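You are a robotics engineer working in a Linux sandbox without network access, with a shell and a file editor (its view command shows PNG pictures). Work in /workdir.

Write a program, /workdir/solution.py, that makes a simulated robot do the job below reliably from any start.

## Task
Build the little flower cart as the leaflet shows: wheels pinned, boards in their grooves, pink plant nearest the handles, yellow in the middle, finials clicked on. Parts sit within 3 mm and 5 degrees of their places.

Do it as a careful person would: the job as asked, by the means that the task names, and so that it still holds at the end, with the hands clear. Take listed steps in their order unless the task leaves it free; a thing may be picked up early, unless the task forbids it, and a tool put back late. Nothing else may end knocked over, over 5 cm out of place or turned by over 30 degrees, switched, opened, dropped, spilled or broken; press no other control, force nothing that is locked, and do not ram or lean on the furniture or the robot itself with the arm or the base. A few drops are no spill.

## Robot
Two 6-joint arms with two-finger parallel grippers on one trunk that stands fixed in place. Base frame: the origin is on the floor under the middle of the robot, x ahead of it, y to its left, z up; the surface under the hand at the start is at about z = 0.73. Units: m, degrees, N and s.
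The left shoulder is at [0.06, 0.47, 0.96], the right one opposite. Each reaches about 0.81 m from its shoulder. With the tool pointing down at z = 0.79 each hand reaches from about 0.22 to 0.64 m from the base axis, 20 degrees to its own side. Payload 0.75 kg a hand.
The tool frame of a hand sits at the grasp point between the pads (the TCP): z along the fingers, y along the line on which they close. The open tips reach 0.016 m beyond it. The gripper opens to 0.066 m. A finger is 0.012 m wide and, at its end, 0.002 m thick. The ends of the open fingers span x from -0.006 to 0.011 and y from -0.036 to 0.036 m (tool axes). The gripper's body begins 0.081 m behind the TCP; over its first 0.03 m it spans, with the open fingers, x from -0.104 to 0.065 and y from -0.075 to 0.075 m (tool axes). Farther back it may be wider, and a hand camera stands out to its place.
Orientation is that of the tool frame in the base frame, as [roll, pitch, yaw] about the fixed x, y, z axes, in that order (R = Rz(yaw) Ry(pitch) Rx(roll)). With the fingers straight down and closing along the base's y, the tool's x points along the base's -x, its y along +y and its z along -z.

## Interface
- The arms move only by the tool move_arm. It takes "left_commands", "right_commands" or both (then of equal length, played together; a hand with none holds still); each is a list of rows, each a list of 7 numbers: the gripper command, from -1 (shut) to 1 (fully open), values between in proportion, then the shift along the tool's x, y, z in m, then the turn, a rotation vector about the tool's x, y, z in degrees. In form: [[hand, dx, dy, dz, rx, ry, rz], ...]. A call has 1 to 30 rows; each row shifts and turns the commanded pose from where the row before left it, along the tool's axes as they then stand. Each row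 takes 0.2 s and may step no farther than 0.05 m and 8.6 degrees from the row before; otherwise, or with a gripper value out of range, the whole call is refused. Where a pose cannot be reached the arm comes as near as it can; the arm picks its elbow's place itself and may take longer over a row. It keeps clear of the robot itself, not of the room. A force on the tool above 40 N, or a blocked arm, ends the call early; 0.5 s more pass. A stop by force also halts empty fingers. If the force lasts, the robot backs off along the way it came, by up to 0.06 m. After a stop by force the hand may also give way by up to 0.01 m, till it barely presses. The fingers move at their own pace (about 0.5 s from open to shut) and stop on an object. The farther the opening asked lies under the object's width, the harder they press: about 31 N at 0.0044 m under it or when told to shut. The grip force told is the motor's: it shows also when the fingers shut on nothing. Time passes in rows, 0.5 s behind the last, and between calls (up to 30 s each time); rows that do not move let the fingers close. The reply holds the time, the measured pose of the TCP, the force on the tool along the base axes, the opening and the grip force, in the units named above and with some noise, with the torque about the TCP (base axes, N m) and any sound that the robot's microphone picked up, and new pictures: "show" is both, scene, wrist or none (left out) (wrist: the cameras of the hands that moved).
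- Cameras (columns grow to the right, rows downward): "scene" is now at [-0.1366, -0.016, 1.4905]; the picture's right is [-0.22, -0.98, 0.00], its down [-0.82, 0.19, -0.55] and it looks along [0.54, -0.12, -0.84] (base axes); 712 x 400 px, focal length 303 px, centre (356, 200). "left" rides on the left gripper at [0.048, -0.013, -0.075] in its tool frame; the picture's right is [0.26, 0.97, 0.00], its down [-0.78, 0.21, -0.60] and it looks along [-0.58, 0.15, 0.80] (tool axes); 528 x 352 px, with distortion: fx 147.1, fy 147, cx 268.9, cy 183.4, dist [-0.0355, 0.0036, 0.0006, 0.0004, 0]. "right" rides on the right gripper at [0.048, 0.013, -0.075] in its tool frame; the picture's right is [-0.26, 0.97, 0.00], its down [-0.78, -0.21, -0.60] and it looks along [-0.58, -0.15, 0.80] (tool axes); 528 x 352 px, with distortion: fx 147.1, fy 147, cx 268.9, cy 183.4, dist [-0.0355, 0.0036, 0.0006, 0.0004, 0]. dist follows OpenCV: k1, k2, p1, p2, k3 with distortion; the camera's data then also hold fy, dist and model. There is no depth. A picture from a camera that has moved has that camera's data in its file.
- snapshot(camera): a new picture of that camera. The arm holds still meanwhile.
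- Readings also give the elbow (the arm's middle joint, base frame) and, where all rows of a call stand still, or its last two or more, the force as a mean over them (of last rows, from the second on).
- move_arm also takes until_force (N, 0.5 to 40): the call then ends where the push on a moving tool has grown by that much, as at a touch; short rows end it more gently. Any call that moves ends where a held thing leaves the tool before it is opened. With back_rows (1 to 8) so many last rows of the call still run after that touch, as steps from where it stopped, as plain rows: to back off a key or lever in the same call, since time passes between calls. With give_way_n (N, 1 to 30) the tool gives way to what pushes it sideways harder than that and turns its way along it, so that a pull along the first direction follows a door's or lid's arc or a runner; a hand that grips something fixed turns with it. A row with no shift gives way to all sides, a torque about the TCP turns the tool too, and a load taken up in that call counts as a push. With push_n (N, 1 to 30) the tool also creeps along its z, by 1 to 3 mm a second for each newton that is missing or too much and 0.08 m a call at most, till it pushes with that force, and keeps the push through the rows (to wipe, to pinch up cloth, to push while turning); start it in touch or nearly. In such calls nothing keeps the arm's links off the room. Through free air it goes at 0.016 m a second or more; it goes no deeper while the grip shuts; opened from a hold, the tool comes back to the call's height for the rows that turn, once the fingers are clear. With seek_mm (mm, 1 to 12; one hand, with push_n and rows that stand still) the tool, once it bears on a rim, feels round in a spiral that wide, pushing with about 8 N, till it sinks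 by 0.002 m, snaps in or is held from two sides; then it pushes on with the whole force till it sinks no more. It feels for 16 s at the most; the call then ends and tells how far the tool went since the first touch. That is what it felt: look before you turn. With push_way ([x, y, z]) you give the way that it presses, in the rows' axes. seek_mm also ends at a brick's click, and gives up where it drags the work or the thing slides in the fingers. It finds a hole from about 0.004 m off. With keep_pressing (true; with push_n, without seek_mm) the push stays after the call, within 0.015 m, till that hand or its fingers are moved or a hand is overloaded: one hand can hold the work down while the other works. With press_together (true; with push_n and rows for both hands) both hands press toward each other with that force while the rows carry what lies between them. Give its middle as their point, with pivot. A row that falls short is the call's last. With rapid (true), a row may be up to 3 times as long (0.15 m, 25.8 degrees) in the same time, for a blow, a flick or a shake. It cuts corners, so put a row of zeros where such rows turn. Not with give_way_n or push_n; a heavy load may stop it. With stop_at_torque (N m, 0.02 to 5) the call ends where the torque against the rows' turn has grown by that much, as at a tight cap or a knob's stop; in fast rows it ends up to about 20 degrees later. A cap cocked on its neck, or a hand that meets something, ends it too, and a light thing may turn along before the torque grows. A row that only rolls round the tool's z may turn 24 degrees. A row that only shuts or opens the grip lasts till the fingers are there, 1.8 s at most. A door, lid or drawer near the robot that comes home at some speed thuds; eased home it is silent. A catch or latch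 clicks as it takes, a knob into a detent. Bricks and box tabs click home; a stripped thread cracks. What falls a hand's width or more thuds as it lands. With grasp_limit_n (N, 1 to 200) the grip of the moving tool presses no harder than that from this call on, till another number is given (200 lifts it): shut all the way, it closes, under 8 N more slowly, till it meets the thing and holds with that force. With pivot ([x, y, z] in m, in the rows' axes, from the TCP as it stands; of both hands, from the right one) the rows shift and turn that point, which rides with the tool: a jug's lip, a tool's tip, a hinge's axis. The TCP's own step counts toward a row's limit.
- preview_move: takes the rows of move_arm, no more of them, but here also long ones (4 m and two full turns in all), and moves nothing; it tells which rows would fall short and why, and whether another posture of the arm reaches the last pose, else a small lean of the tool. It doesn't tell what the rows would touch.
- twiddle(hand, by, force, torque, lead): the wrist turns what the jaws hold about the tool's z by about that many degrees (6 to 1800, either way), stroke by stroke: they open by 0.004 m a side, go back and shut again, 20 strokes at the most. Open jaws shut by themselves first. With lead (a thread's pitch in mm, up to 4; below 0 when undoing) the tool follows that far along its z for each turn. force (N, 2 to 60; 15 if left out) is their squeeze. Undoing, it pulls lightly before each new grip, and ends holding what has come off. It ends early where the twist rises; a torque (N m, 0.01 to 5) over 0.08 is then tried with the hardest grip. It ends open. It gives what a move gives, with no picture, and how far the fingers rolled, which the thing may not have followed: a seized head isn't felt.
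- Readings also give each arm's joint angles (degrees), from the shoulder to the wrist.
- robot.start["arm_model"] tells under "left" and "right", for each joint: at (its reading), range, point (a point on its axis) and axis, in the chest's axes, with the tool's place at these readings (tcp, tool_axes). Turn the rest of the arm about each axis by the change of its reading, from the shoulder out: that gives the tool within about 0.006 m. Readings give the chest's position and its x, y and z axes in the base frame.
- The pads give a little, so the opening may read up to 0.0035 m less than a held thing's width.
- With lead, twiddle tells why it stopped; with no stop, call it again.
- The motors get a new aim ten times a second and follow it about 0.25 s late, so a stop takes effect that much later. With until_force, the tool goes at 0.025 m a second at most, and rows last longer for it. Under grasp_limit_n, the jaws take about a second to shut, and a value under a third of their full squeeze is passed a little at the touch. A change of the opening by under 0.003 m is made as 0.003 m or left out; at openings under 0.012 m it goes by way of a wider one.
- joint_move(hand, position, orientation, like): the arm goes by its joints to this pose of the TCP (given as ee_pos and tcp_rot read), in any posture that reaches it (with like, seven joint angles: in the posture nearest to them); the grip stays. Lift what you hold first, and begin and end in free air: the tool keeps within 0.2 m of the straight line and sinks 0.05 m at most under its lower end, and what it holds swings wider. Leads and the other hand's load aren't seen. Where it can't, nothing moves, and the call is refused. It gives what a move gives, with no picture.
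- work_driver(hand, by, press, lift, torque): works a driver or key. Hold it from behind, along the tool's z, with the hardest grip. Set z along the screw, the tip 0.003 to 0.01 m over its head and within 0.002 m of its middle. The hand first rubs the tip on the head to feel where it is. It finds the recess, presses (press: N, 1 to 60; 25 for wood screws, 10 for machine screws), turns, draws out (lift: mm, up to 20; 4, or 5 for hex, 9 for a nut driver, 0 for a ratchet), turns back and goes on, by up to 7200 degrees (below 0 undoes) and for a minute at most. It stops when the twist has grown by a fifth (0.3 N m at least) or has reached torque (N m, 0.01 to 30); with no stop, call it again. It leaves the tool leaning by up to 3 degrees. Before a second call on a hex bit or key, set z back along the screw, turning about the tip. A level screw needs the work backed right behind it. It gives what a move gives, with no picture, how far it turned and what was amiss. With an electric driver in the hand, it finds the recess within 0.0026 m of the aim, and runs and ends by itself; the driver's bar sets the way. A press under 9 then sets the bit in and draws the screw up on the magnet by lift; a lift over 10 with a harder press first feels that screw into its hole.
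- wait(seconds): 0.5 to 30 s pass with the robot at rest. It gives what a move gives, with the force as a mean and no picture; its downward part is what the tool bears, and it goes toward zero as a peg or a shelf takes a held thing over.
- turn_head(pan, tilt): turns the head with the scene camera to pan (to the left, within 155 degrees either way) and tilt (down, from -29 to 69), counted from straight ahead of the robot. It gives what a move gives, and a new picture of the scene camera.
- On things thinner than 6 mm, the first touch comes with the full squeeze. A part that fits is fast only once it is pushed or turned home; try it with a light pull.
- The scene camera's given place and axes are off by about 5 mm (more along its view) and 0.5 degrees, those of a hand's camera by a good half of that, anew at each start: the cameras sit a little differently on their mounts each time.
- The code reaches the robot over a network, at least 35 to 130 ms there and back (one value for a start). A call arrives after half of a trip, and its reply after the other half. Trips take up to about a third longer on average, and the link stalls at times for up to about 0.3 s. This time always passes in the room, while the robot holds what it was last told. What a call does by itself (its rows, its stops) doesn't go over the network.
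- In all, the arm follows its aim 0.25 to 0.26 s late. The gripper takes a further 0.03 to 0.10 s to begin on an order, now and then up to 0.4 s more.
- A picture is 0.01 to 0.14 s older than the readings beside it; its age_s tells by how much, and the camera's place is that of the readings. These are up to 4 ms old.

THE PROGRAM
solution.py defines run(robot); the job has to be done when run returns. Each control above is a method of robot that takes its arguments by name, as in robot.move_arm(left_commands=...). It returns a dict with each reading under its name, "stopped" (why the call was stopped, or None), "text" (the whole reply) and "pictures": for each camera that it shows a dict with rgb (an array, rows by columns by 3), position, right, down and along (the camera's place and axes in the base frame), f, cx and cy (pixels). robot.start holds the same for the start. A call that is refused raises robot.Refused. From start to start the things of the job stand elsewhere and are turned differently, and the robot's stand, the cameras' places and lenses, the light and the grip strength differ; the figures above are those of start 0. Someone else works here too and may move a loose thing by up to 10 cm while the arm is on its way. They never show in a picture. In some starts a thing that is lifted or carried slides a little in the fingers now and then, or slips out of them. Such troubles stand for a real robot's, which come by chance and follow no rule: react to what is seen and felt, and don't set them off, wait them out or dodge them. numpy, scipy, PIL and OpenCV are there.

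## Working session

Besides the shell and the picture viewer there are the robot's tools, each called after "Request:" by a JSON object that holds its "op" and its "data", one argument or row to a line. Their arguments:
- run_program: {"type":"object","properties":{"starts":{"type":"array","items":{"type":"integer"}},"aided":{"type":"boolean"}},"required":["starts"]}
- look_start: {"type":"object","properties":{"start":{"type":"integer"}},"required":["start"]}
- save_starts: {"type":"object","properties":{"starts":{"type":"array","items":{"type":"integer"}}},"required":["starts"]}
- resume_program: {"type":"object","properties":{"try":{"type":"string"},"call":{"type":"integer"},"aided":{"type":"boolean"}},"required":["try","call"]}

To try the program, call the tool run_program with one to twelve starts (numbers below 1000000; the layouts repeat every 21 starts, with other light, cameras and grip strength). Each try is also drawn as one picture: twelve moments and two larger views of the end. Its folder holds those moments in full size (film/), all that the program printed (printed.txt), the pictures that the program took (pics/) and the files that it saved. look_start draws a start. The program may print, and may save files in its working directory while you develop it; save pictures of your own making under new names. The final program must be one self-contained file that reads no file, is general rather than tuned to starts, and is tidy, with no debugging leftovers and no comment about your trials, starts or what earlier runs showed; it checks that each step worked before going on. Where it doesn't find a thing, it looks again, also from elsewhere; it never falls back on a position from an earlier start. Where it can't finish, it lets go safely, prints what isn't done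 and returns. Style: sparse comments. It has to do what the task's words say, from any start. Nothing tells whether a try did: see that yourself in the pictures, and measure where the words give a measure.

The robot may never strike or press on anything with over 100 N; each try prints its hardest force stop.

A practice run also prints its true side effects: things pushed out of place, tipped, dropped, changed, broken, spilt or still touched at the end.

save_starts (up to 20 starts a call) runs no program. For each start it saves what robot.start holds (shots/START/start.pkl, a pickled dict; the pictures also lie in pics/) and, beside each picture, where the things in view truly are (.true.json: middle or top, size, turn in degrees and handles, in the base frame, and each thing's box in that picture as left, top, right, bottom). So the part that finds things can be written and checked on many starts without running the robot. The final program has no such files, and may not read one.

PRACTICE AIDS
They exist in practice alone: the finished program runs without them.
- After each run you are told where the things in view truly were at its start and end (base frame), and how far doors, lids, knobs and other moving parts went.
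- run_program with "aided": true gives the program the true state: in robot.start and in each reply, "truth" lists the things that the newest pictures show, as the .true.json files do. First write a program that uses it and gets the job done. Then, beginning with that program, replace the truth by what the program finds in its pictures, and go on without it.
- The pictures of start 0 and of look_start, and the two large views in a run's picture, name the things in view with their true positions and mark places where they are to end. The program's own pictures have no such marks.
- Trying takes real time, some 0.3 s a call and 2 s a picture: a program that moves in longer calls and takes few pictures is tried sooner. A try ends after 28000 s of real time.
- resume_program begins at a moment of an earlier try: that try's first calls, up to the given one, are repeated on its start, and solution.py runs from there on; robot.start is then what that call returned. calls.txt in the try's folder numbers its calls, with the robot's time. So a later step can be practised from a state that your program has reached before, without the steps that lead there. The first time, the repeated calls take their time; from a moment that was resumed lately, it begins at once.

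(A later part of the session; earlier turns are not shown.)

```bash
cd /workdir && ls && wc -l dev/*.py && cat dev/build.py && cat dev/wrap.py
```

```text
dev
dev_backup_029
dev_backup_031
layouts.txt
pics
runs
shots
solution.py
start0
   109 dev/10_math.py
   279 dev/20_solid.py
   199 dev/25_edges.py
    83 dev/30_shapes.py
   109 dev/40_world.py
   204 dev/45_search.py
   276 dev/50_arm.py
   318 dev/55_plan.py
   280 dev/60_eyes.py
   140 dev/65_fit.py
   418 dev/70_job.py
    41 dev/ba.py
    33 dev/base0.py
    49 dev/base1.py
    11 dev/build.py
    21 dev/dryall.py
     7 dev/ed.py
    35 dev/ident.py
    40 dev/kin.py
     9 dev/lay.py
    40 dev/lib.py
    12 dev/mont.py
   115 dev/off.py
   186 dev/old_edges.py
   228 dev/old_solid.py
    14 dev/ov.py
    15 dev/p0.py
    22 dev/pinfind.py
    27 dev/pinset.py
    34 dev/pintest.py
    20 dev/plot.py
    71 dev/shapes0.py
    27 dev/sm.py
     8 dev/t1.py
    20 dev/t10.py
    14 dev/t2.py
    14 dev/t3.py
    38 dev/t4.py
     9 dev/t5.py
    18 dev/t6.py
    46 dev/t7.py
    30 dev/t8.py
    47 dev/t9.py
     6 dev/w.py
    31 dev/why.py
   169 dev/wrap.py
    21 dev/zoom.py
  3943 total
"""build.py [final] [last=N] [resume=RUN:STEP] [verbose=1] [hook=file] [states=1]"""
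import sys,glob,pickle,base64,zlib
o=dict(a.split('=') if '=' in a else (a,1) for a in sys.argv[1:])
src=''.join(open(f).read() for f in sorted(glob.glob('/workdir/dev/[0-9][0-9]_*.py')))
if 'final' not in o:
    src+=open('/workdir/dev/wrap.py').read()+'\nLAST=%s; VERBOSE=%s; SAVE_STATES=%s; RESUME=HOOK=None\n'%(o.get('last',99),o.get('verbose',0),o.get('states',0))
    if 'resume' in o:
        r,s=o['resume'].split(':'); f=glob.glob(f'/workdir/runs/{r}*/ck{int(s):02d}.pkl')[0]; b=open(f,'rb').read()
        print(f,'call',pickle.loads(b)[0]); src+='import base64,zlib\nRESUME=pickle.loads(zlib.decompress(base64.b64decode(%r)))\n'%base64.b64encode(zlib.compress(b))
    if 'hook' in o: src+=open(o['hook']).read()
compile(src,'solution.py','exec'); open('/workdir/solution.py','w').write(src)

# ======================================================================== development only
import pickle, time, os, sys, traceback, glob
from PIL import Image
import warnings; warnings.simplefilter('ignore')
class Spy:
    Refused = Exception
    def __init__(s, robot, n=0): s.robot, s.n, s.start, s.t, s.Refused, s.truth = robot, n, robot.start, 0, robot.Refused, {}
    def __getattr__(s, name):
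        if name.startswith('__'): raise AttributeError(name)
        def call(**k):
            r = getattr(s.robot, name)(**k); s.n += 1; s.t = r.get('time', s.t)
            if name == 'snapshot' and r.get('truth'): spot(r['truth'])
            if r.get('stopped'): note('STOP', r['stopped'])
            snd = [l for l in r.get('text', '').split('\n') if 'sound' in l.lower() or 'heard' in l.lower() or 'microphone' in l.lower()]
            if snd: note('SOUND', snd)
            return r
        return call
    def __getstate__(s): return {'n': s.n}
TRUTH = []; KNOWN = {}; JOB = [None]
def spot(truth):
    TRUTH.append((SPY.n, truth))
    for t in truth:
        if 'centre' not in t: continue
        c = np.array(t['centre']); old = KNOWN.setdefault(t['name'], [])
        if any(np.linalg.norm(c - o) < 0.006 for o in old): continue
        held = JOB[0] and any(a.load and np.linalg.norm(a.load.middle() - c) < 0.03 for a in JOB[0].arms)
        placed = JOB[0] and any(p.found() and np.linalg.norm(p.middle() - c) < 0.015 for p in JOB[0].parts + JOB[0].racks)
        if old and not held and not placed: note('TRUTH', t['name'], mm(c), t.get('yaw'))
        old.append(c)
SPY = None; T0 = time.process_time()
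def note(*a): print('#%d %.0fs' % (SPY.n, SPY.t), *a, file=LOGF, flush=True)
def show(T): return '[%.1f %.1f %.1f | %.1f %.1f %.1f]' % (*T[:3, 3] * 1000, *Rotation.from_matrix(T[:3, :3]).as_euler('xyz', degrees=True))
def mm(v): return np.array2string(np.asarray(v) * 1000, precision=1, suppress_small=True, separator=',').replace(' ', '').replace('\n', '')
def traced(cls, name, after):
    f = getattr(cls, name)
    @functools.wraps(f)
    def g(self, *a, **k):
        r = f(self, *a, **k); after(r, self, *a, **k); return r
    setattr(cls, name, g)
def before(cls, name, pre):
    f = getattr(cls, name)
    @functools.wraps(f)
    def g(self, *a, **k):
        pre(self, *a, **k); return f(self, *a, **k)
    setattr(cls, name, g)
CUR = {'sight': None}
def flush():
    s = CUR['sight']; CUR['sight'] = None
    if s is None: return
    print('  @%d %s:' % (s.n, s.camera.name), ' '.join(s.lines), file=LOGF, flush=True)
    sc = 2; im = cv2.resize(s.view.rgb.clip(0, 255).astype(np.uint8), None, fx=sc, fy=sc, interpolation=cv2.INTER_CUBIC)
    for uv, nn, res in s.Es:
        for k, (p, n) in enumerate(zip(uv, nn)):
            t = np.array([n[1], -n[0]]) * 0.5; a = ((p + 0.5 - t) * sc - 0.5) * 16; b = ((p + 0.5 + t) * sc - 0.5) * 16
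            col = (0, 255, 255) if res is None else ((0, 255, 0) if abs(res[k]) < 0.5 else (255, 255, 0) if abs(res[k]) < 1.0 else (255, 0, 255))
            cv2.line(im, tuple(int(x) for x in a), tuple(int(x) for x in b), col, 1, cv2.LINE_AA, 4)
    Image.fromarray(im[::-1, ::-1] if s.camera.name != 'scene' else im).save('o%04d.jpg' % s.n, quality=88)
def new_sight(r, self, arm=None):
    flush(); r.n, r.lines, r.Es = SPY.n, [], []; CUR['sight'] = r
    if SAVE_STATES: pickle.dump(pack(self), open('s%04d.pkl' % SPY.n, 'wb'))
FITS = []
traced(Fit, 'run', lambda r, f, *a: FITS.append(f))
before(Sight, 'fit', lambda s, *a, **k: FITS.clear())
def on_fit(found, s, *things, doubting=()):
    if not FITS or not hasattr(s, 'lines'): return
    f = FITS[-1]
    if len(FITS) > 1:
        took = f.good.any() and f.match > FITS[0].match + 0.05 + 2 / FITS[0].seen and f.score > 1.15 * FITS[0].score + 2
        s.lines.append('{%s %.2f>%.2f}' % ('BOLD' if took else 'no', FITS[0].match, f.match)); f = f if took else FITS[0]
    if things[0].name == 'finger': s.lines.append('f%.2f' % f.match)
    else:
        for k, t in enumerate(things):
            s.lines.append('%s%s %.2f/%.0f~%.1f' % ('' if f.good[k] else '!', t.name.replace(' rack', 'R').split()[0][:6], f.matches[k], f.edges.seen[k], 1000 * np.linalg.norm(f.y[6 * k + 6:6 * k + 9] - (carried(f.cam, f.bodies[f.wanted[k]][1]) @ f.y[:6])[:3])))
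        s.lines.append(';')
    if f.seen > 2:
        uv = f.pixels(f.y)[0]
        for k in range(len(things)):
            m = f.edges.owner == k; s.Es.append((uv[m], f.edges.normal[m], np.where(f.like > 0.04, f.miss, 9)[m] if f.good[k] else None))
traced(Eyes, 'sight', new_sight); traced(Sight, 'fit', on_fit)
traced(Sight, 'presence', lambda r, s, t: s.lines.append('(%s %.2f)' % (t.name.split()[0][:6], r)) if hasattr(s, 'lines') else 0)
before(Job, 'recover', lambda s: (flush(), note('RECOVER', LASTT[0])))
LASTT = ['']
def _t(s, m): Exception.__init__(s, m); LASTT[0] = m
Trouble.__init__ = _t
traced(Eyes, 'find', lambda r, s, part, *a, **k: note('find', part.name, r and show(part.pose())))
before(Job, 'grip', lambda s, m: (flush(), note('TAKE', m.part.name, m.arm.side, 'cost %.1f g%d skew %d' % (m.cost, m.g, m.grasp.skew), show(m.part.pose()), 'tilt %.0f %.0f' % tuple(angle(x.tools[m.g, t][:3, 2], -EZ) for x, t in zip((m.source, m.target), m.picks)))))
traced(Arm, 'jaws', lambda r, a, gap, **k: note('gap %.1f' % (a.gap * 1000)) if gap == 0 else 0)
traced(Arm, 'glide', lambda r, a, T, *x, **k: note('glide', a.side[0], 'miss', mm(a.miss(T, PAD)), 'F', np.round(a.reply[a.side + '_ft_force']).astype(int).tolist()) if VERBOSE else 0)
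traced(Fitting, 'measure', lambda r, s, t=False: (flush(), note('touch' if t else 'measure', mm(s.shifts - s.out * s.slot.depth), 'doubt %.2f' % (s.doubt() * 1000) if not t else '')))
traced(Fitting, 'release', lambda r, s: (flush(), note('RELEASED', s.slot.name, mm(s.shifts), show(s.part.T))))
traced(Fitting, 'watch', lambda r, s: note('watch', len(s.cameras), '%.0f' % (1000 * np.linalg.norm(s.cameras[-1].camera.pose()[:3, 3] - s.part.middle()))))
traced(Arm, 'press', lambda r, a, q, n: note('press', a.side[0], n, mm(a.miss(a.tool(q), PAD)), a.reply[a.side + '_ft_force'], mm(a.gap)))
before(Part, 'level', lambda s: note('tipped', show(s.T)) if angle(s.T[:3, 2], EZ) > 0.7 else 0)
class Pack(pickle.Pickler):
    def persistent_id(s, o): return NAMES.get(id(o))
class Unpack(pickle.Unpickler):
    def persistent_load(s, k): return SHARED[k] if k != 'robot' else SPY
SHARED = {k: v for k, v in list(globals().items()) if isinstance(v, (Shape, type)) and getattr(v, '__module__', __name__) == Shape.__module__}
SHARED.update({'F%d' % i: v for i, v in enumerate(FINGERS)}); SHARED.update({'P' + k: v for k, v in PLANTS.items()}); SHARED.update({'K' + k: v for k, v in KINDS.items()})
SHARED.update({'G%s%d' % (k, i): g for k, v in KINDS.items() for i, g in enumerate(v.grasps)})
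NAMES = {id(v): k for k, v in SHARED.items()}
def pack(job):
    import io
    def enc(o):
        if id(o) in NAMES: return ('@', NAMES[id(o)])
        if o is SPY: return ('@', 'robot')
        if isinstance(o, View): return ('@', 'view', o.f, o.c, o.dist, o.size)
        if isinstance(o, Kind): return ('@', 'none')
        if type(o).__name__ in SHARED and not isinstance(o, type):
            if id(o) not in objs:
                objs[id(o)] = None; objs[id(o)] = (type(o).__name__, {k: enc(v) for k, v in vars(o).items() if k not in ('reply',)})
            return ('@', 'obj', id(o))
        if isinstance(o, list): return [enc(x) for x in o]
        if isinstance(o, dict): return {k: enc(v) for k, v in o.items()}
        return o
    objs = {}; root = enc(job); return root, objs
def unpack(data):
    SHARED.setdefault("Gmissing", None)
    root, objs = data; made = {k: object.__new__(SHARED[v[0]]) for k, v in objs.items()}
    def dec(o):
        if isinstance(o, tuple) and len(o) > 1 and isinstance(o[0], str) and o[0] == '@':
            if o[1] == 'obj': return made[o[2]]
            if o[1] == 'view': v = object.__new__(View); v.f, v.c, v.dist, v.size = o[2:]; return v
            return SPY if o[1] == 'robot' else None if o[1] == 'none' else SHARED.get(o[1])
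        if isinstance(o, list): return [dec(x) for x in o]
        if isinstance(o, dict): return {k: dec(v) for k, v in o.items()}
        return o
    for k, v in objs.items(): made[k].__dict__.update(dec(v[1]))
    for o in made.values():
        if type(o).__name__ == 'Part' and o.kind is None: o.kind = KINDS[o.name]
    return dec(root)
def upgrade(job):
    new = leaflet_steps()
    for a, b in zip(new, job.slots): a.part, a.fast = b.part, b.fast
    for p in job.parts + job.racks: p.__dict__.setdefault('last_seen', None); p.__dict__.setdefault('dropped', False)
    job.slots = new; d = job.__dict__; d.setdefault('checked', False); d['tugged'] = d['tugged'] if np.ndim(d.get('tugged')) else np.zeros(3); job.world.__dict__.setdefault('berth', 0.015); d.setdefault('surveyed', job.cart.found())
    d.setdefault('station', job.cart.pose() if job.cart.found() and job.cart.T[0, 3] < 0.39 else None)
class Enough(BaseException): pass
def step_index(job):
    words, action = next(job.undone(), ('', None))
    if action is None: return 19
    if isinstance(action, functools.partial): return 2 + job.slots.index(action.args[0])
    return {'survey': 0, 'bring_cart': 1, 'click_finials': 17, 'put_rack_back': 18, 'check': 18}[action.__name__]
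DONE = set()
def on_step(job, *a):
    i = step_index(job); flush()
    if i not in DONE:
        DONE.add(i); note('STEP', i, 'cpu %.0f' % (time.process_time() - T0))
        if SAVE_CK: pickle.dump((SPY.n, i, pack(job)), open('ck%02d.pkl' % i, 'wb'))
    if i > LAST: raise Enough()
SAVE_CK = True
for name in ('survey', 'bring_cart', 'fill', 'click_finials', 'put_rack_back', 'check'): before(Job, name, on_step)
traced(Eyes, 'sits', lambda r, s, p, *a: (flush(), note('SITS', p.name, r)))
real_run = run
def run(robot):
    global SPY, LOGF, Job
    LOGF = open('log.txt', 'w'); SPY = Spy(robot, RESUME[0] if RESUME else 0)
    if RESUME:
        job = unpack(RESUME[2]); upgrade(job)
        if HOOK: HOOK(job)
    else: job = Job(SPY)
    JOB[0] = job; Job = lambda robot: job
    try:
        real_run(SPY); flush(); note('END', step_index(job), [(s.name[:4], mm(offset(s.T, inv(job.cart.pose()) @ s.part.pose())[:3])) for s in job.slots if s.filled() and job.cart.found()])
    except Enough: print('ended at step', step_index(job))
    except Exception:
        flush(); note(traceback.format_exc()); print('failed', traceback.format_exc()[-200:])
    pickle.dump(TRUTH, open('truth.pkl', 'wb'))
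```

```bash
cd /workdir && cat dev/70_job.py
```

```text
# ---------------------------------------------------------------- the job

class Job(Eyes):
    def __init__(self, robot):
        super().__init__(robot)
        self.slots, self.station, self.checked, self.tugged = leaflet_steps(), None, False, np.zeros(3)

    def source(self, part):
        if part.held():
            return InHand(part.parent)
        out = EZ * 0.02
        if part.parent in self.racks:
            out[2] += part.parent.shape.high[2] + TABLE - put(part.pose(), part.shape.hull)[:, 2].min()
        elif part.parent:
            slot = min((s for s in self.slots if s.name == part.name), key=lambda s: np.linalg.norm(self.slot_site(part, s).T - part.pose(), axis=0)[3])
            out = self.slot_site(part, slot).out
        return Site(part, part.pose(), out, True)

    def zone(self, T):
        """The room that the cart and the work on it take up."""
        return Shape([box(UNKNOWN, (-168, 128), (-62, 62), (0, 100)), box(UNKNOWN, (-10, 90), (-130, 130), (0, 100))]), T

    def spots(self, part, keep_free, count):
        """Bare places on the table that are easy to reach, with their costs."""
        points = np.c_[lattice(np.arange(24, 58, 2), np.arange(-40, 50, 2)) / 100, np.full(17 * 45, TABLE + 0.01)]
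        bodies = Room(self.arms[0], [part], keep_free, True).bodies
        room = np.min([shape.distance(put(inv(T), points)) for shape, T in bodies], 0) - part.shape.radius
        cost = np.min([(np.linalg.norm(points[:, :2] - best, axis=1) / 0.12) ** 2 for best in ((0.33, 0.25), (0.33, -0.25), (0.22, 0))], 0)
        cost += (np.minimum(room - 0.04, 0) / 0.02) ** 2
        cost[room < 0.005] = np.inf
        spots = []
        while len(spots) < count and cost.min() < np.inf:
            spots.append((cost.min(), points[cost.argmin()] * (1, 1, 0)))
            cost[np.linalg.norm(points - points[cost.argmin()], axis=1) < 0.07] = np.inf
        return spots

    def resting_sites(self, part, keep_free, count):
        rests = part.kind.rests[part.name == 'wheel':1 + (part.name in ('wheel', 'finial'))]
        return [(cost, Site(part, T, EZ * 0.025), Site(part, T, EZ * 0.02, True))
                for cost, spot in self.spots(part, keep_free, count) for R, period in rests for yaw in range(0, period, 20)
                for T in [shifted(resting(part.shape, rz(yaw) @ R), spot)]]

    def slot_site(self, part, slot):
        cart = self.cart.pose()
        return Site(part, cart @ slot.T, cart[:3, :3] @ slot.out * (slot.depth + slot.clear), slot=slot)

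    def grip(self, move):
        """Closes the fingers on a part; returns the pose of the tool that was aimed at."""
        arm, part, grasp = move.arm, move.part, move.grasp
        base = part.parent if isinstance(part.parent, Part) else part

        def aim(back):
            return part.pose() @ move.turns[0] @ grasp.T @ pose((0, 0, -back))

        if not part.held():
            self.park(self.other(arm))
        arm.jaws(grasp.opening)
        self.go(arm, arm.reach(aim(grasp.back)))
        for back in (grasp.back - 0.02, 0):
            base.loosen(ON_TABLE / 8)
            sight = self.look(arm, part)
            if not any(t.rides_on(base) for t in sight.found) or sight.presence(part) < -0.1:
                part.inspected = base.inspected = False
                raise Trouble(f'the {part.name} is not where it was')
            arm.glide(aim(back))
        arm.grasp = grasp
        arm.jaws(grasp.width - 0.001 if part in self.racks else 0)
        if not -0.0045 < arm.gap - grasp.width < 0.003 + abs(grasp.skew) * 0.0003:
            self.let_go(arm)
            part.inspected = False
            raise Trouble(f'missed the {part.name}')
        return aim(0)

    def take(self, move):
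        arm, part, holder, aim = move.arm, move.part, move.part.parent, self.grip(move)
        d = offset(pose(PAD), inv(arm.pose()) @ aim @ pose(PAD)) * (1, 0, 1, 0, 1, 0)
        part.set(arm, nudged(pose(PAD), d) @ pose(-PAD) @ inv(move.grasp.held), sigmas((1, 0.3, 0.8), (1.5, 3, 1.5)), PAD)
        arm.load, part.dropped = part, False
        arm.servo.weigh(0.2 + 10 * part.shape.radius)
        for slot in self.slots:
            slot.part = None if slot.part is part else slot.part
        if holder in self.arms:
            self.let_go(holder)
            self.park(holder)
        elif holder:
            holder.loosen(ON_TABLE / 5)
        arm.glide(shifted(arm.pose(), move.source.out), 0.008, holder is None)

    def let_go(self, arm):
        arm.load = None
        arm.servo.weigh(0.02)
        arm.jaws(arm.grasp.opening)
        arm.glide(arm.pose() @ pose((0, 0, -arm.grasp.back)))

    def set_down(self, arm, goal):
        part = arm.load
        self.look(arm, part)
        for height in (0.007, 0.004, 0.0015, -0.001):
            tool = shifted(goal, EZ * height) @ inv(part.T)
            arm.glide(tool, 0.008, height > 0.005)
            if arm.miss(tool, PAD)[2] < -0.002:
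                break
        part.set(None, shifted(goal, (part.pose() - goal)[:3, 3] * (1, 1, 0)), ON_TABLE / 3)
        self.let_go(arm)
        self.look(arm, part)

    def carry(self, move):
        if move.arm.load is None:
            self.take(move)
        goal = move.target.T @ move.turns[1]
        self.go(move.arm, move.arm.reach(shifted(goal, move.target.out) @ inv(move.part.T)))
        return goal

    def best(self, routes):
        moves = cheapest(self.arms, routes)
        if moves is None:
            raise Trouble(f'no hand can get at the {routes[0][1][0][0].part.name}' if routes else 'the table is full')
        return moves[0]

    def set_aside(self, part, keep_free):
        self.inspect(part)
        source = self.source(part)
        move = self.best([(cost, [(source, site)]) for cost, site, _ in self.resting_sites(part, keep_free, 10)])
        self.set_down(move.arm, self.carry(move))

    def cart_ways(self, station):
        """Ways for the chassis to the station, turning either way round, early, late or all along."""
        T = self.cart.pose()
        d, turning = offset(T, station)[:3], wrap(heading(station[:3, 0]) - heading(T[:3, 0]))
        for by, early in itertools.product((turning, turning - 360 * np.sign(turning)), (1, 0.3, 3)):
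            if abs(by) < 215:
                steps = np.linspace(0, 1, 3 + int(abs(by) / 7 + np.linalg.norm(d) * 40))
                yield abs(by) * DEG + (early != 1) / 4, [pose(T[:3, 3] + d * k ** early, rz(by * k) @ T[:3, :3]) for k in steps]

    def large(self, besides):
        return [(t.shape, t.pose()) for t in self.world.solids() if t.shape.radius > 0.09 and t.parent is None and t is not besides]

    def in_the_way(self, keep_free):
        return [part for part in self.loose()
                if part.found() and part.shape.radius < 0.09 and gaps(keep_free, part.middle()[None], part.shape.radius)[0] < 0.005]

    def choose_station(self):
        """The way, past the racks and the canopy, to where both hands can work on the cart."""
        fixed = self.large(self.cart)
        outline, zone, best = skin(CHASSIS, 0.03, 0)[:, :3], skin(self.zone(None)[0], 0.03, 0)[:, :3], (np.inf, None)
        for x, y, yaw in itertools.product((0.35, 0.365, 0.38), (0, -0.01, 0.01, -0.02, 0.02, -0.04), (-90, -80, -100, -70, -110)):
            T = pose((x, y, TABLE), rz(yaw))
            for cost, way in self.cart_ways(T):
                cost += ((x - 0.35) / 0.02) ** 2 + (y / 0.025) ** 2 + ((yaw + 90) / 12) ** 2
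                if cost < best[0]:
                    points = np.concatenate([put(U, outline) for U in way[1:]] + [put(T, zone)])
                    cost += (max(0.012 - gaps(fixed, points, 0).min(), 0) / 0.004) ** 2
                    best = min(best, (cost, way), key=lambda option: option[0])
        return best[1]

    def bring_cart(self):
        """Sets aside what stands in the way and shifts the chassis, just above the table, to where it is built."""
        self.overview()
        self.inspect(self.cart)
        way = self.choose_station()
        keep_free = [(CHASSIS, T) for T in way] + [self.zone(way[-1])]
        for part in self.in_the_way(keep_free):
            self.set_aside(part, keep_free)
        turning = sum(abs(offset(A, B)[5]) for A, B in zip(way, way[1:]))
        for leg in np.array_split(np.array(way[1:]), 1 + int(turning / DEG / 105)):
            lift = EZ * 0.005
            move = self.best([(0, [(Site(self.cart, self.cart.pose(), lift, True), Site(self.cart, leg[-1], lift))])])
            self.take(move)
            for T in leg:
                move.arm.glide(shifted(T, lift) @ inv(self.cart.T), 0.02)
            self.set_down(move.arm, leg[-1])
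        self.station = way[-1]

    def routes(self, parts, slot):
        """The ways to the slot: straight there, or with a new hold after a stop on the table or in the other pin hole."""
        routes, holes = [], [s for s in self.slots if s is not slot and s.name == slot.name == 'linch pin' and not s.filled()]
        for part in parts:
            source, target = self.source(part), self.slot_site(part, slot)
            routes.append((0, [(source, target)]))
            if part.shape.radius < 0.06 and 'board' not in part.name:
                stops = self.resting_sites(part, [self.zone(self.cart.pose())], 8)
                routes += [(4 + cost, [(source, down), (up, target)]) for cost, down, up in stops]
                for hole in (self.slot_site(part, s) for s in holes):
                    routes.append((8, [(source, hole), (hole, target)]))
                    routes += [(12 + cost, [(source, down), (up, hole), (hole, target)]) for cost, down, up in stops]
        return routes

    def hand_over(self, part, slot):
        """Picks up a part that lies the wrong way and holds it out to the other hand; returns that hand's move."""
        if not part.held():
            source = self.source(part)
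            self.take(self.best([(0, [(source, source)])]))
        giver, target, routes = part.parent, self.slot_site(part, slot), []
        for bearing, tilt, roll in itertools.product((60, 90, 120), (35, 50, 65), range(0, 360, 30)):
            tool = pose((0.38, 0, 1.02), rz(-bearing * np.sign(giver.shoulder[1])) @ ry(180 - tilt) @ rz(roll))
            if giver.strain(tool) < 10:
                routes.append((giver.strain(tool), [(Site(part, tool @ part.T, EZ * 0.005, True, giver=giver), target)]))
        move = self.best(routes)
        self.park(move.arm)
        self.go(giver, giver.reach(move.source.T @ inv(part.T)))
        part.unsettle()
        self.look(giver, part)
        return move

    def drag(self, part, goal):
        return [(0, [(Site(part, part.pose(), DRAGGED, True), Site(part, goal, DRAGGED, True))])]

    def swept(self, part, goal):
        return [(part.shape, T) for T in np.linspace(part.T, goal, 4)[1:]]

    def tug(self, part, goal):
        """Drags a large thing over the table."""
        for other in self.in_the_way(self.swept(part, goal)):
            self.set_aside(other, self.swept(part, goal) + [self.zone(self.cart.pose())])
        by, move = offset(part.pose(), goal)[:3], self.best(self.drag(part, goal))
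        self.grip(move)
        self.tugged = self.tugged + by * (part in self.racks)
        move.arm.glide(shifted(move.arm.pose(), by + DRAGGED), 0.008, False)
        part.set(None, shifted(part.T, by), ON_TABLE / 2)
        self.let_go(move.arm)
        self.look(move.arm, part)

    def tugs(self, part):
        """The places that a large thing can be dragged to, with their costs."""
        around, outline = self.large(part) + [self.zone(self.cart.pose())], skin(part.shape, 0.01, 0)[:, :3]
        least = min(gaps(around, put(part.T, outline), 0).min(), 0.004)
        for R in ROUND[::3]:
            for length in (0.025, 0.05, 0.075, 0.1):
                goal = shifted(part.T, R[:, 0] * length)
                if gaps(around, put(goal, outline), 0).min() < least or put(goal, outline)[:, 1].min() < min(-0.37, put(part.T, outline)[:, 1].min()):
                    break
                yield 0.5 + length / 0.04 + 1.5 * len(self.in_the_way(self.swept(part, goal))), goal

    def access(self, part, other=None, T=None):
        """How hard a part is to get at, or would be with another thing at T."""
        other = other or self.head
        kept, other.T = other.T, T
        source = self.source(part)
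        moves = cheapest(self.arms, [(0, [(source, source)])], 14)
        other.T = kept
        return moves[0].cost if moves else 99

    def clear_way(self, part):
        """Helps the hands get at a part: sets aside a small thing, or drags the wheel rack or the canopy."""
        options, rack = [(self.access(part) - 4.5, None)], self.racks[0]
        if options[0][0] < 1:
            return
        keep_free = [self.zone(self.cart.pose()), (Shape([Ball(UNKNOWN, (0, 0, 0), 120)]), pose(part.middle()))]
        for other in self.parts + [rack]:
            if not other.found() or np.linalg.norm(other.middle() - part.middle()) > 0.16:
                continue
            if other is not part and other.shape.radius < 0.06 and other.parent in (None, rack):
                options.append((self.access(part, other), functools.partial(self.set_aside, other, keep_free)))
            elif other is rack or other is self.canopy and other.parent is None:
                for cost, goal in sorted(self.tugs(other), key=lambda tug: tug[0]):
                    bound = min(option[0] for option in options)
                    if cost < bound and (cost := cost + self.access(part, other, goal)) < bound and cheapest(self.arms, self.drag(other, goal)):
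                        options.append((cost, functools.partial(self.tug, other, goal)))
        action = min(options, key=lambda option: option[0])[1]
        if action:
            action()

    def put_rack_back(self):
        self.inspect(self.racks[0])
        self.tug(self.racks[0], shifted(self.racks[0].T, -self.tugged))
        self.checked = False

    def fill(self, slot):
        self.glance()
        self.inspect(self.cart)
        slot.part = None
        for _ in range(4):
            fixed = [s.part for s in self.slots if s.filled() and (s is not self.slots[3] or slot is not self.slots[2])]
            parts = [p for p in self.parts if p.name == slot.name and p not in fixed]
            parts = [p for p in parts if p.held()] or [p for p in parts if p.rides_on(self.cart)] or parts
            for part in parts:
                self.inspect(part)
            part = parts[0]
            if not part.held():
                part = min(parts, key=self.access)
                self.clear_way(part)
            moves = cheapest(self.arms, self.routes(parts, slot))
            move = moves[0] if moves else self.hand_over(part, slot)
            goal = self.carry(move)
            if move.target.slot:
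                return Fitting(self, move.arm, move.target.slot, move.turns[1]).run()
            self.set_down(move.arm, goal)
        raise Trouble(f'no good hold on the {slot.name}')

    def straddle(self, arm, finial):
        """Sets the slightly parted fingertips on a finial, with the bulk of the hand turned away from the other one."""
        def tool(R, height):
            return pose(finial.pose()[:3, 3] + EZ * (0.0095 + height), R) @ pose(-PAD)

        outward = unit(finial.pose()[:2, 3] - self.canopy.pose()[:2, 3])
        R = min((R @ ry(180) for R in ROUND), key=lambda R: arm.strain(tool(R, 0.03)) + 3 * max(R[:2, 0] @ outward, 0))
        arm.jaws(0.013)
        self.go(arm, arm.reach(tool(R, 0.03)))
        for height in (0.01, 0.002):
            self.cart.loosen(ON_TABLE / 10)
            sight = self.look(arm, finial)
            if self.canopy not in sight.found or finial not in sight.found and sight.presence(finial) < 0:
                raise Trouble('a finial is not where it was')
            arm.glide(tool(R, height))
        return arm.reach(tool(R, 0))

    def click_finials(self):
        """Presses the finials till they snap. The rear one is held down meanwhile, or the cart would tip."""
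        slots = self.slots[-2:]
        arms = sorted(self.arms, key=lambda arm: np.linalg.norm(slots[0].part.middle() - arm.shoulder))
        postures = [self.straddle(arm, slot.part) for arm, slot in zip(arms, slots)]
        for arm, posture, slot in zip(arms, postures, slots):
            snaps = self.world.snaps
            for newtons in range(3, 30, 3):
                if slot is slots[1] and 0.7 * newtons > holding:
                    holding += 3
                    arms[0].press(postures[0], holding)
                arm.press(posture, newtons)
                arm.call('wait', seconds=0.5)
                slot.fast |= self.world.snaps > snaps
                if slot.fast:
                    break
            if slot is slots[0]:
                holding = newtons
        for arm, posture in zip(arms[::-1], postures[::-1]):
            with contextlib.suppress(Halted):
                arm.press(posture, 0)
            with contextlib.suppress(Halted):
                arm.jaws(0.03)
            arm.glide(shifted(arm.tool(posture), EZ * 0.03), free=False)
        if not all(slot.fast for slot in slots):
            raise Trouble('a finial has not clicked')

    def check(self):
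        """Looks at the finished cart from both sides; a part that is plainly missing is fitted anew.

        The plants are in the shade by now, and were seen in place before.
        """
        evidence = np.zeros(len(self.slots))
        for side in self.cart.pose()[:3, 1] * [[1], [-1]]:
            sight = self.peer(put(self.cart.pose(), (0.02, 0, 0.08)), near=0.2, side=1.2 * side)
            if not sight or not any(part.rides_on(self.cart) for part in sight.found):
                self.cart.inspected = False
                raise Trouble('the cart is not where it was')
            evidence += [sight.presence(slot.part) for slot in self.slots]
        for slot in itertools.compress(self.slots, evidence < -0.2):
            if 'plant' not in slot.name and not self.sits(slot.part, slot.part.parent, slot.part.T, -0.3):
                raise Trouble(f'a {slot.name} has come off')
        self.park_both()
        self.checked = True

    def astray(self):
        """Whether the cart has to be brought to its station, and can still be held by its tray."""
        if self.station is None or not self.cart.found():
            return True
        off = offset(self.station, self.cart.pose())
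        return (np.linalg.norm(off[:2]) > 0.03 or abs(off[5]) > 15 * DEG) and not self.slots[7].filled()

    def undone(self):
        """What is left to do, in order, as (words, action)."""
        if not self.surveyed:
            yield 'finding the parts', self.survey
        if self.astray():
            yield 'bringing the chassis within reach', self.bring_cart
        for slot in self.slots:
            if not slot.filled():
                yield f'fitting a {slot.name}', functools.partial(self.fill, slot)
        if not all(slot.fast for slot in self.slots[-2:]):
            yield 'clicking the finials on', self.click_finials
        if np.linalg.norm(self.tugged) > 0.03:
            yield 'putting the wheel rack back', self.put_rack_back
        if not self.checked:
            yield 'the last check', self.check

    def recover(self):
        """Takes the hands away from the work and finds out how things stand."""
        for arm in self.arms:
            arm.call('wait', seconds=1)
            with contextlib.suppress(Trouble):
                if arm.load:
                    arm.check_hold()
            if arm.pose()[2, 3] < TABLE + 0.27 and Room(arm).clearance([arm.posture()], arm.beads()) < 0.004:
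                with contextlib.suppress(Trouble):
                    arm.glide(shifted(arm.pose(), EZ * 0.03) if arm.load else arm.pose() @ pose((0, 0, -0.03)), free=False)
        self.overview()

    def build(self):
        failures, troubled = collections.Counter(), False
        while max(failures.values(), default=0) < 12:
            words, action = next(self.undone(), ('', None))
            if action is None:
                return
            try:
                (self.recover if troubled and self.surveyed else action)()
                troubled = False
            except (Trouble, ArithmeticError, ValueError) as trouble:
                print(f'Trouble with {words}: {trouble}')
                failures[words], troubled = failures[words] + (4 if isinstance(trouble, Missing) else 1), True

    def give_up(self):
        """Sets down what the hands hold and takes them away."""
        for arm in self.arms:
            with contextlib.suppress(Trouble):
                if arm.load:
                    self.set_aside(arm.load, [])
            with contextlib.suppress(Trouble):
                self.park(arm)


def run(robot):
    job = Job(robot)
    job.build()
    left = [words for words, _ in job.undone()]
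    if left:
        job.give_up()
    print('Not done: ' + ', '.join(left) if left else 'The flower cart is built.')
```

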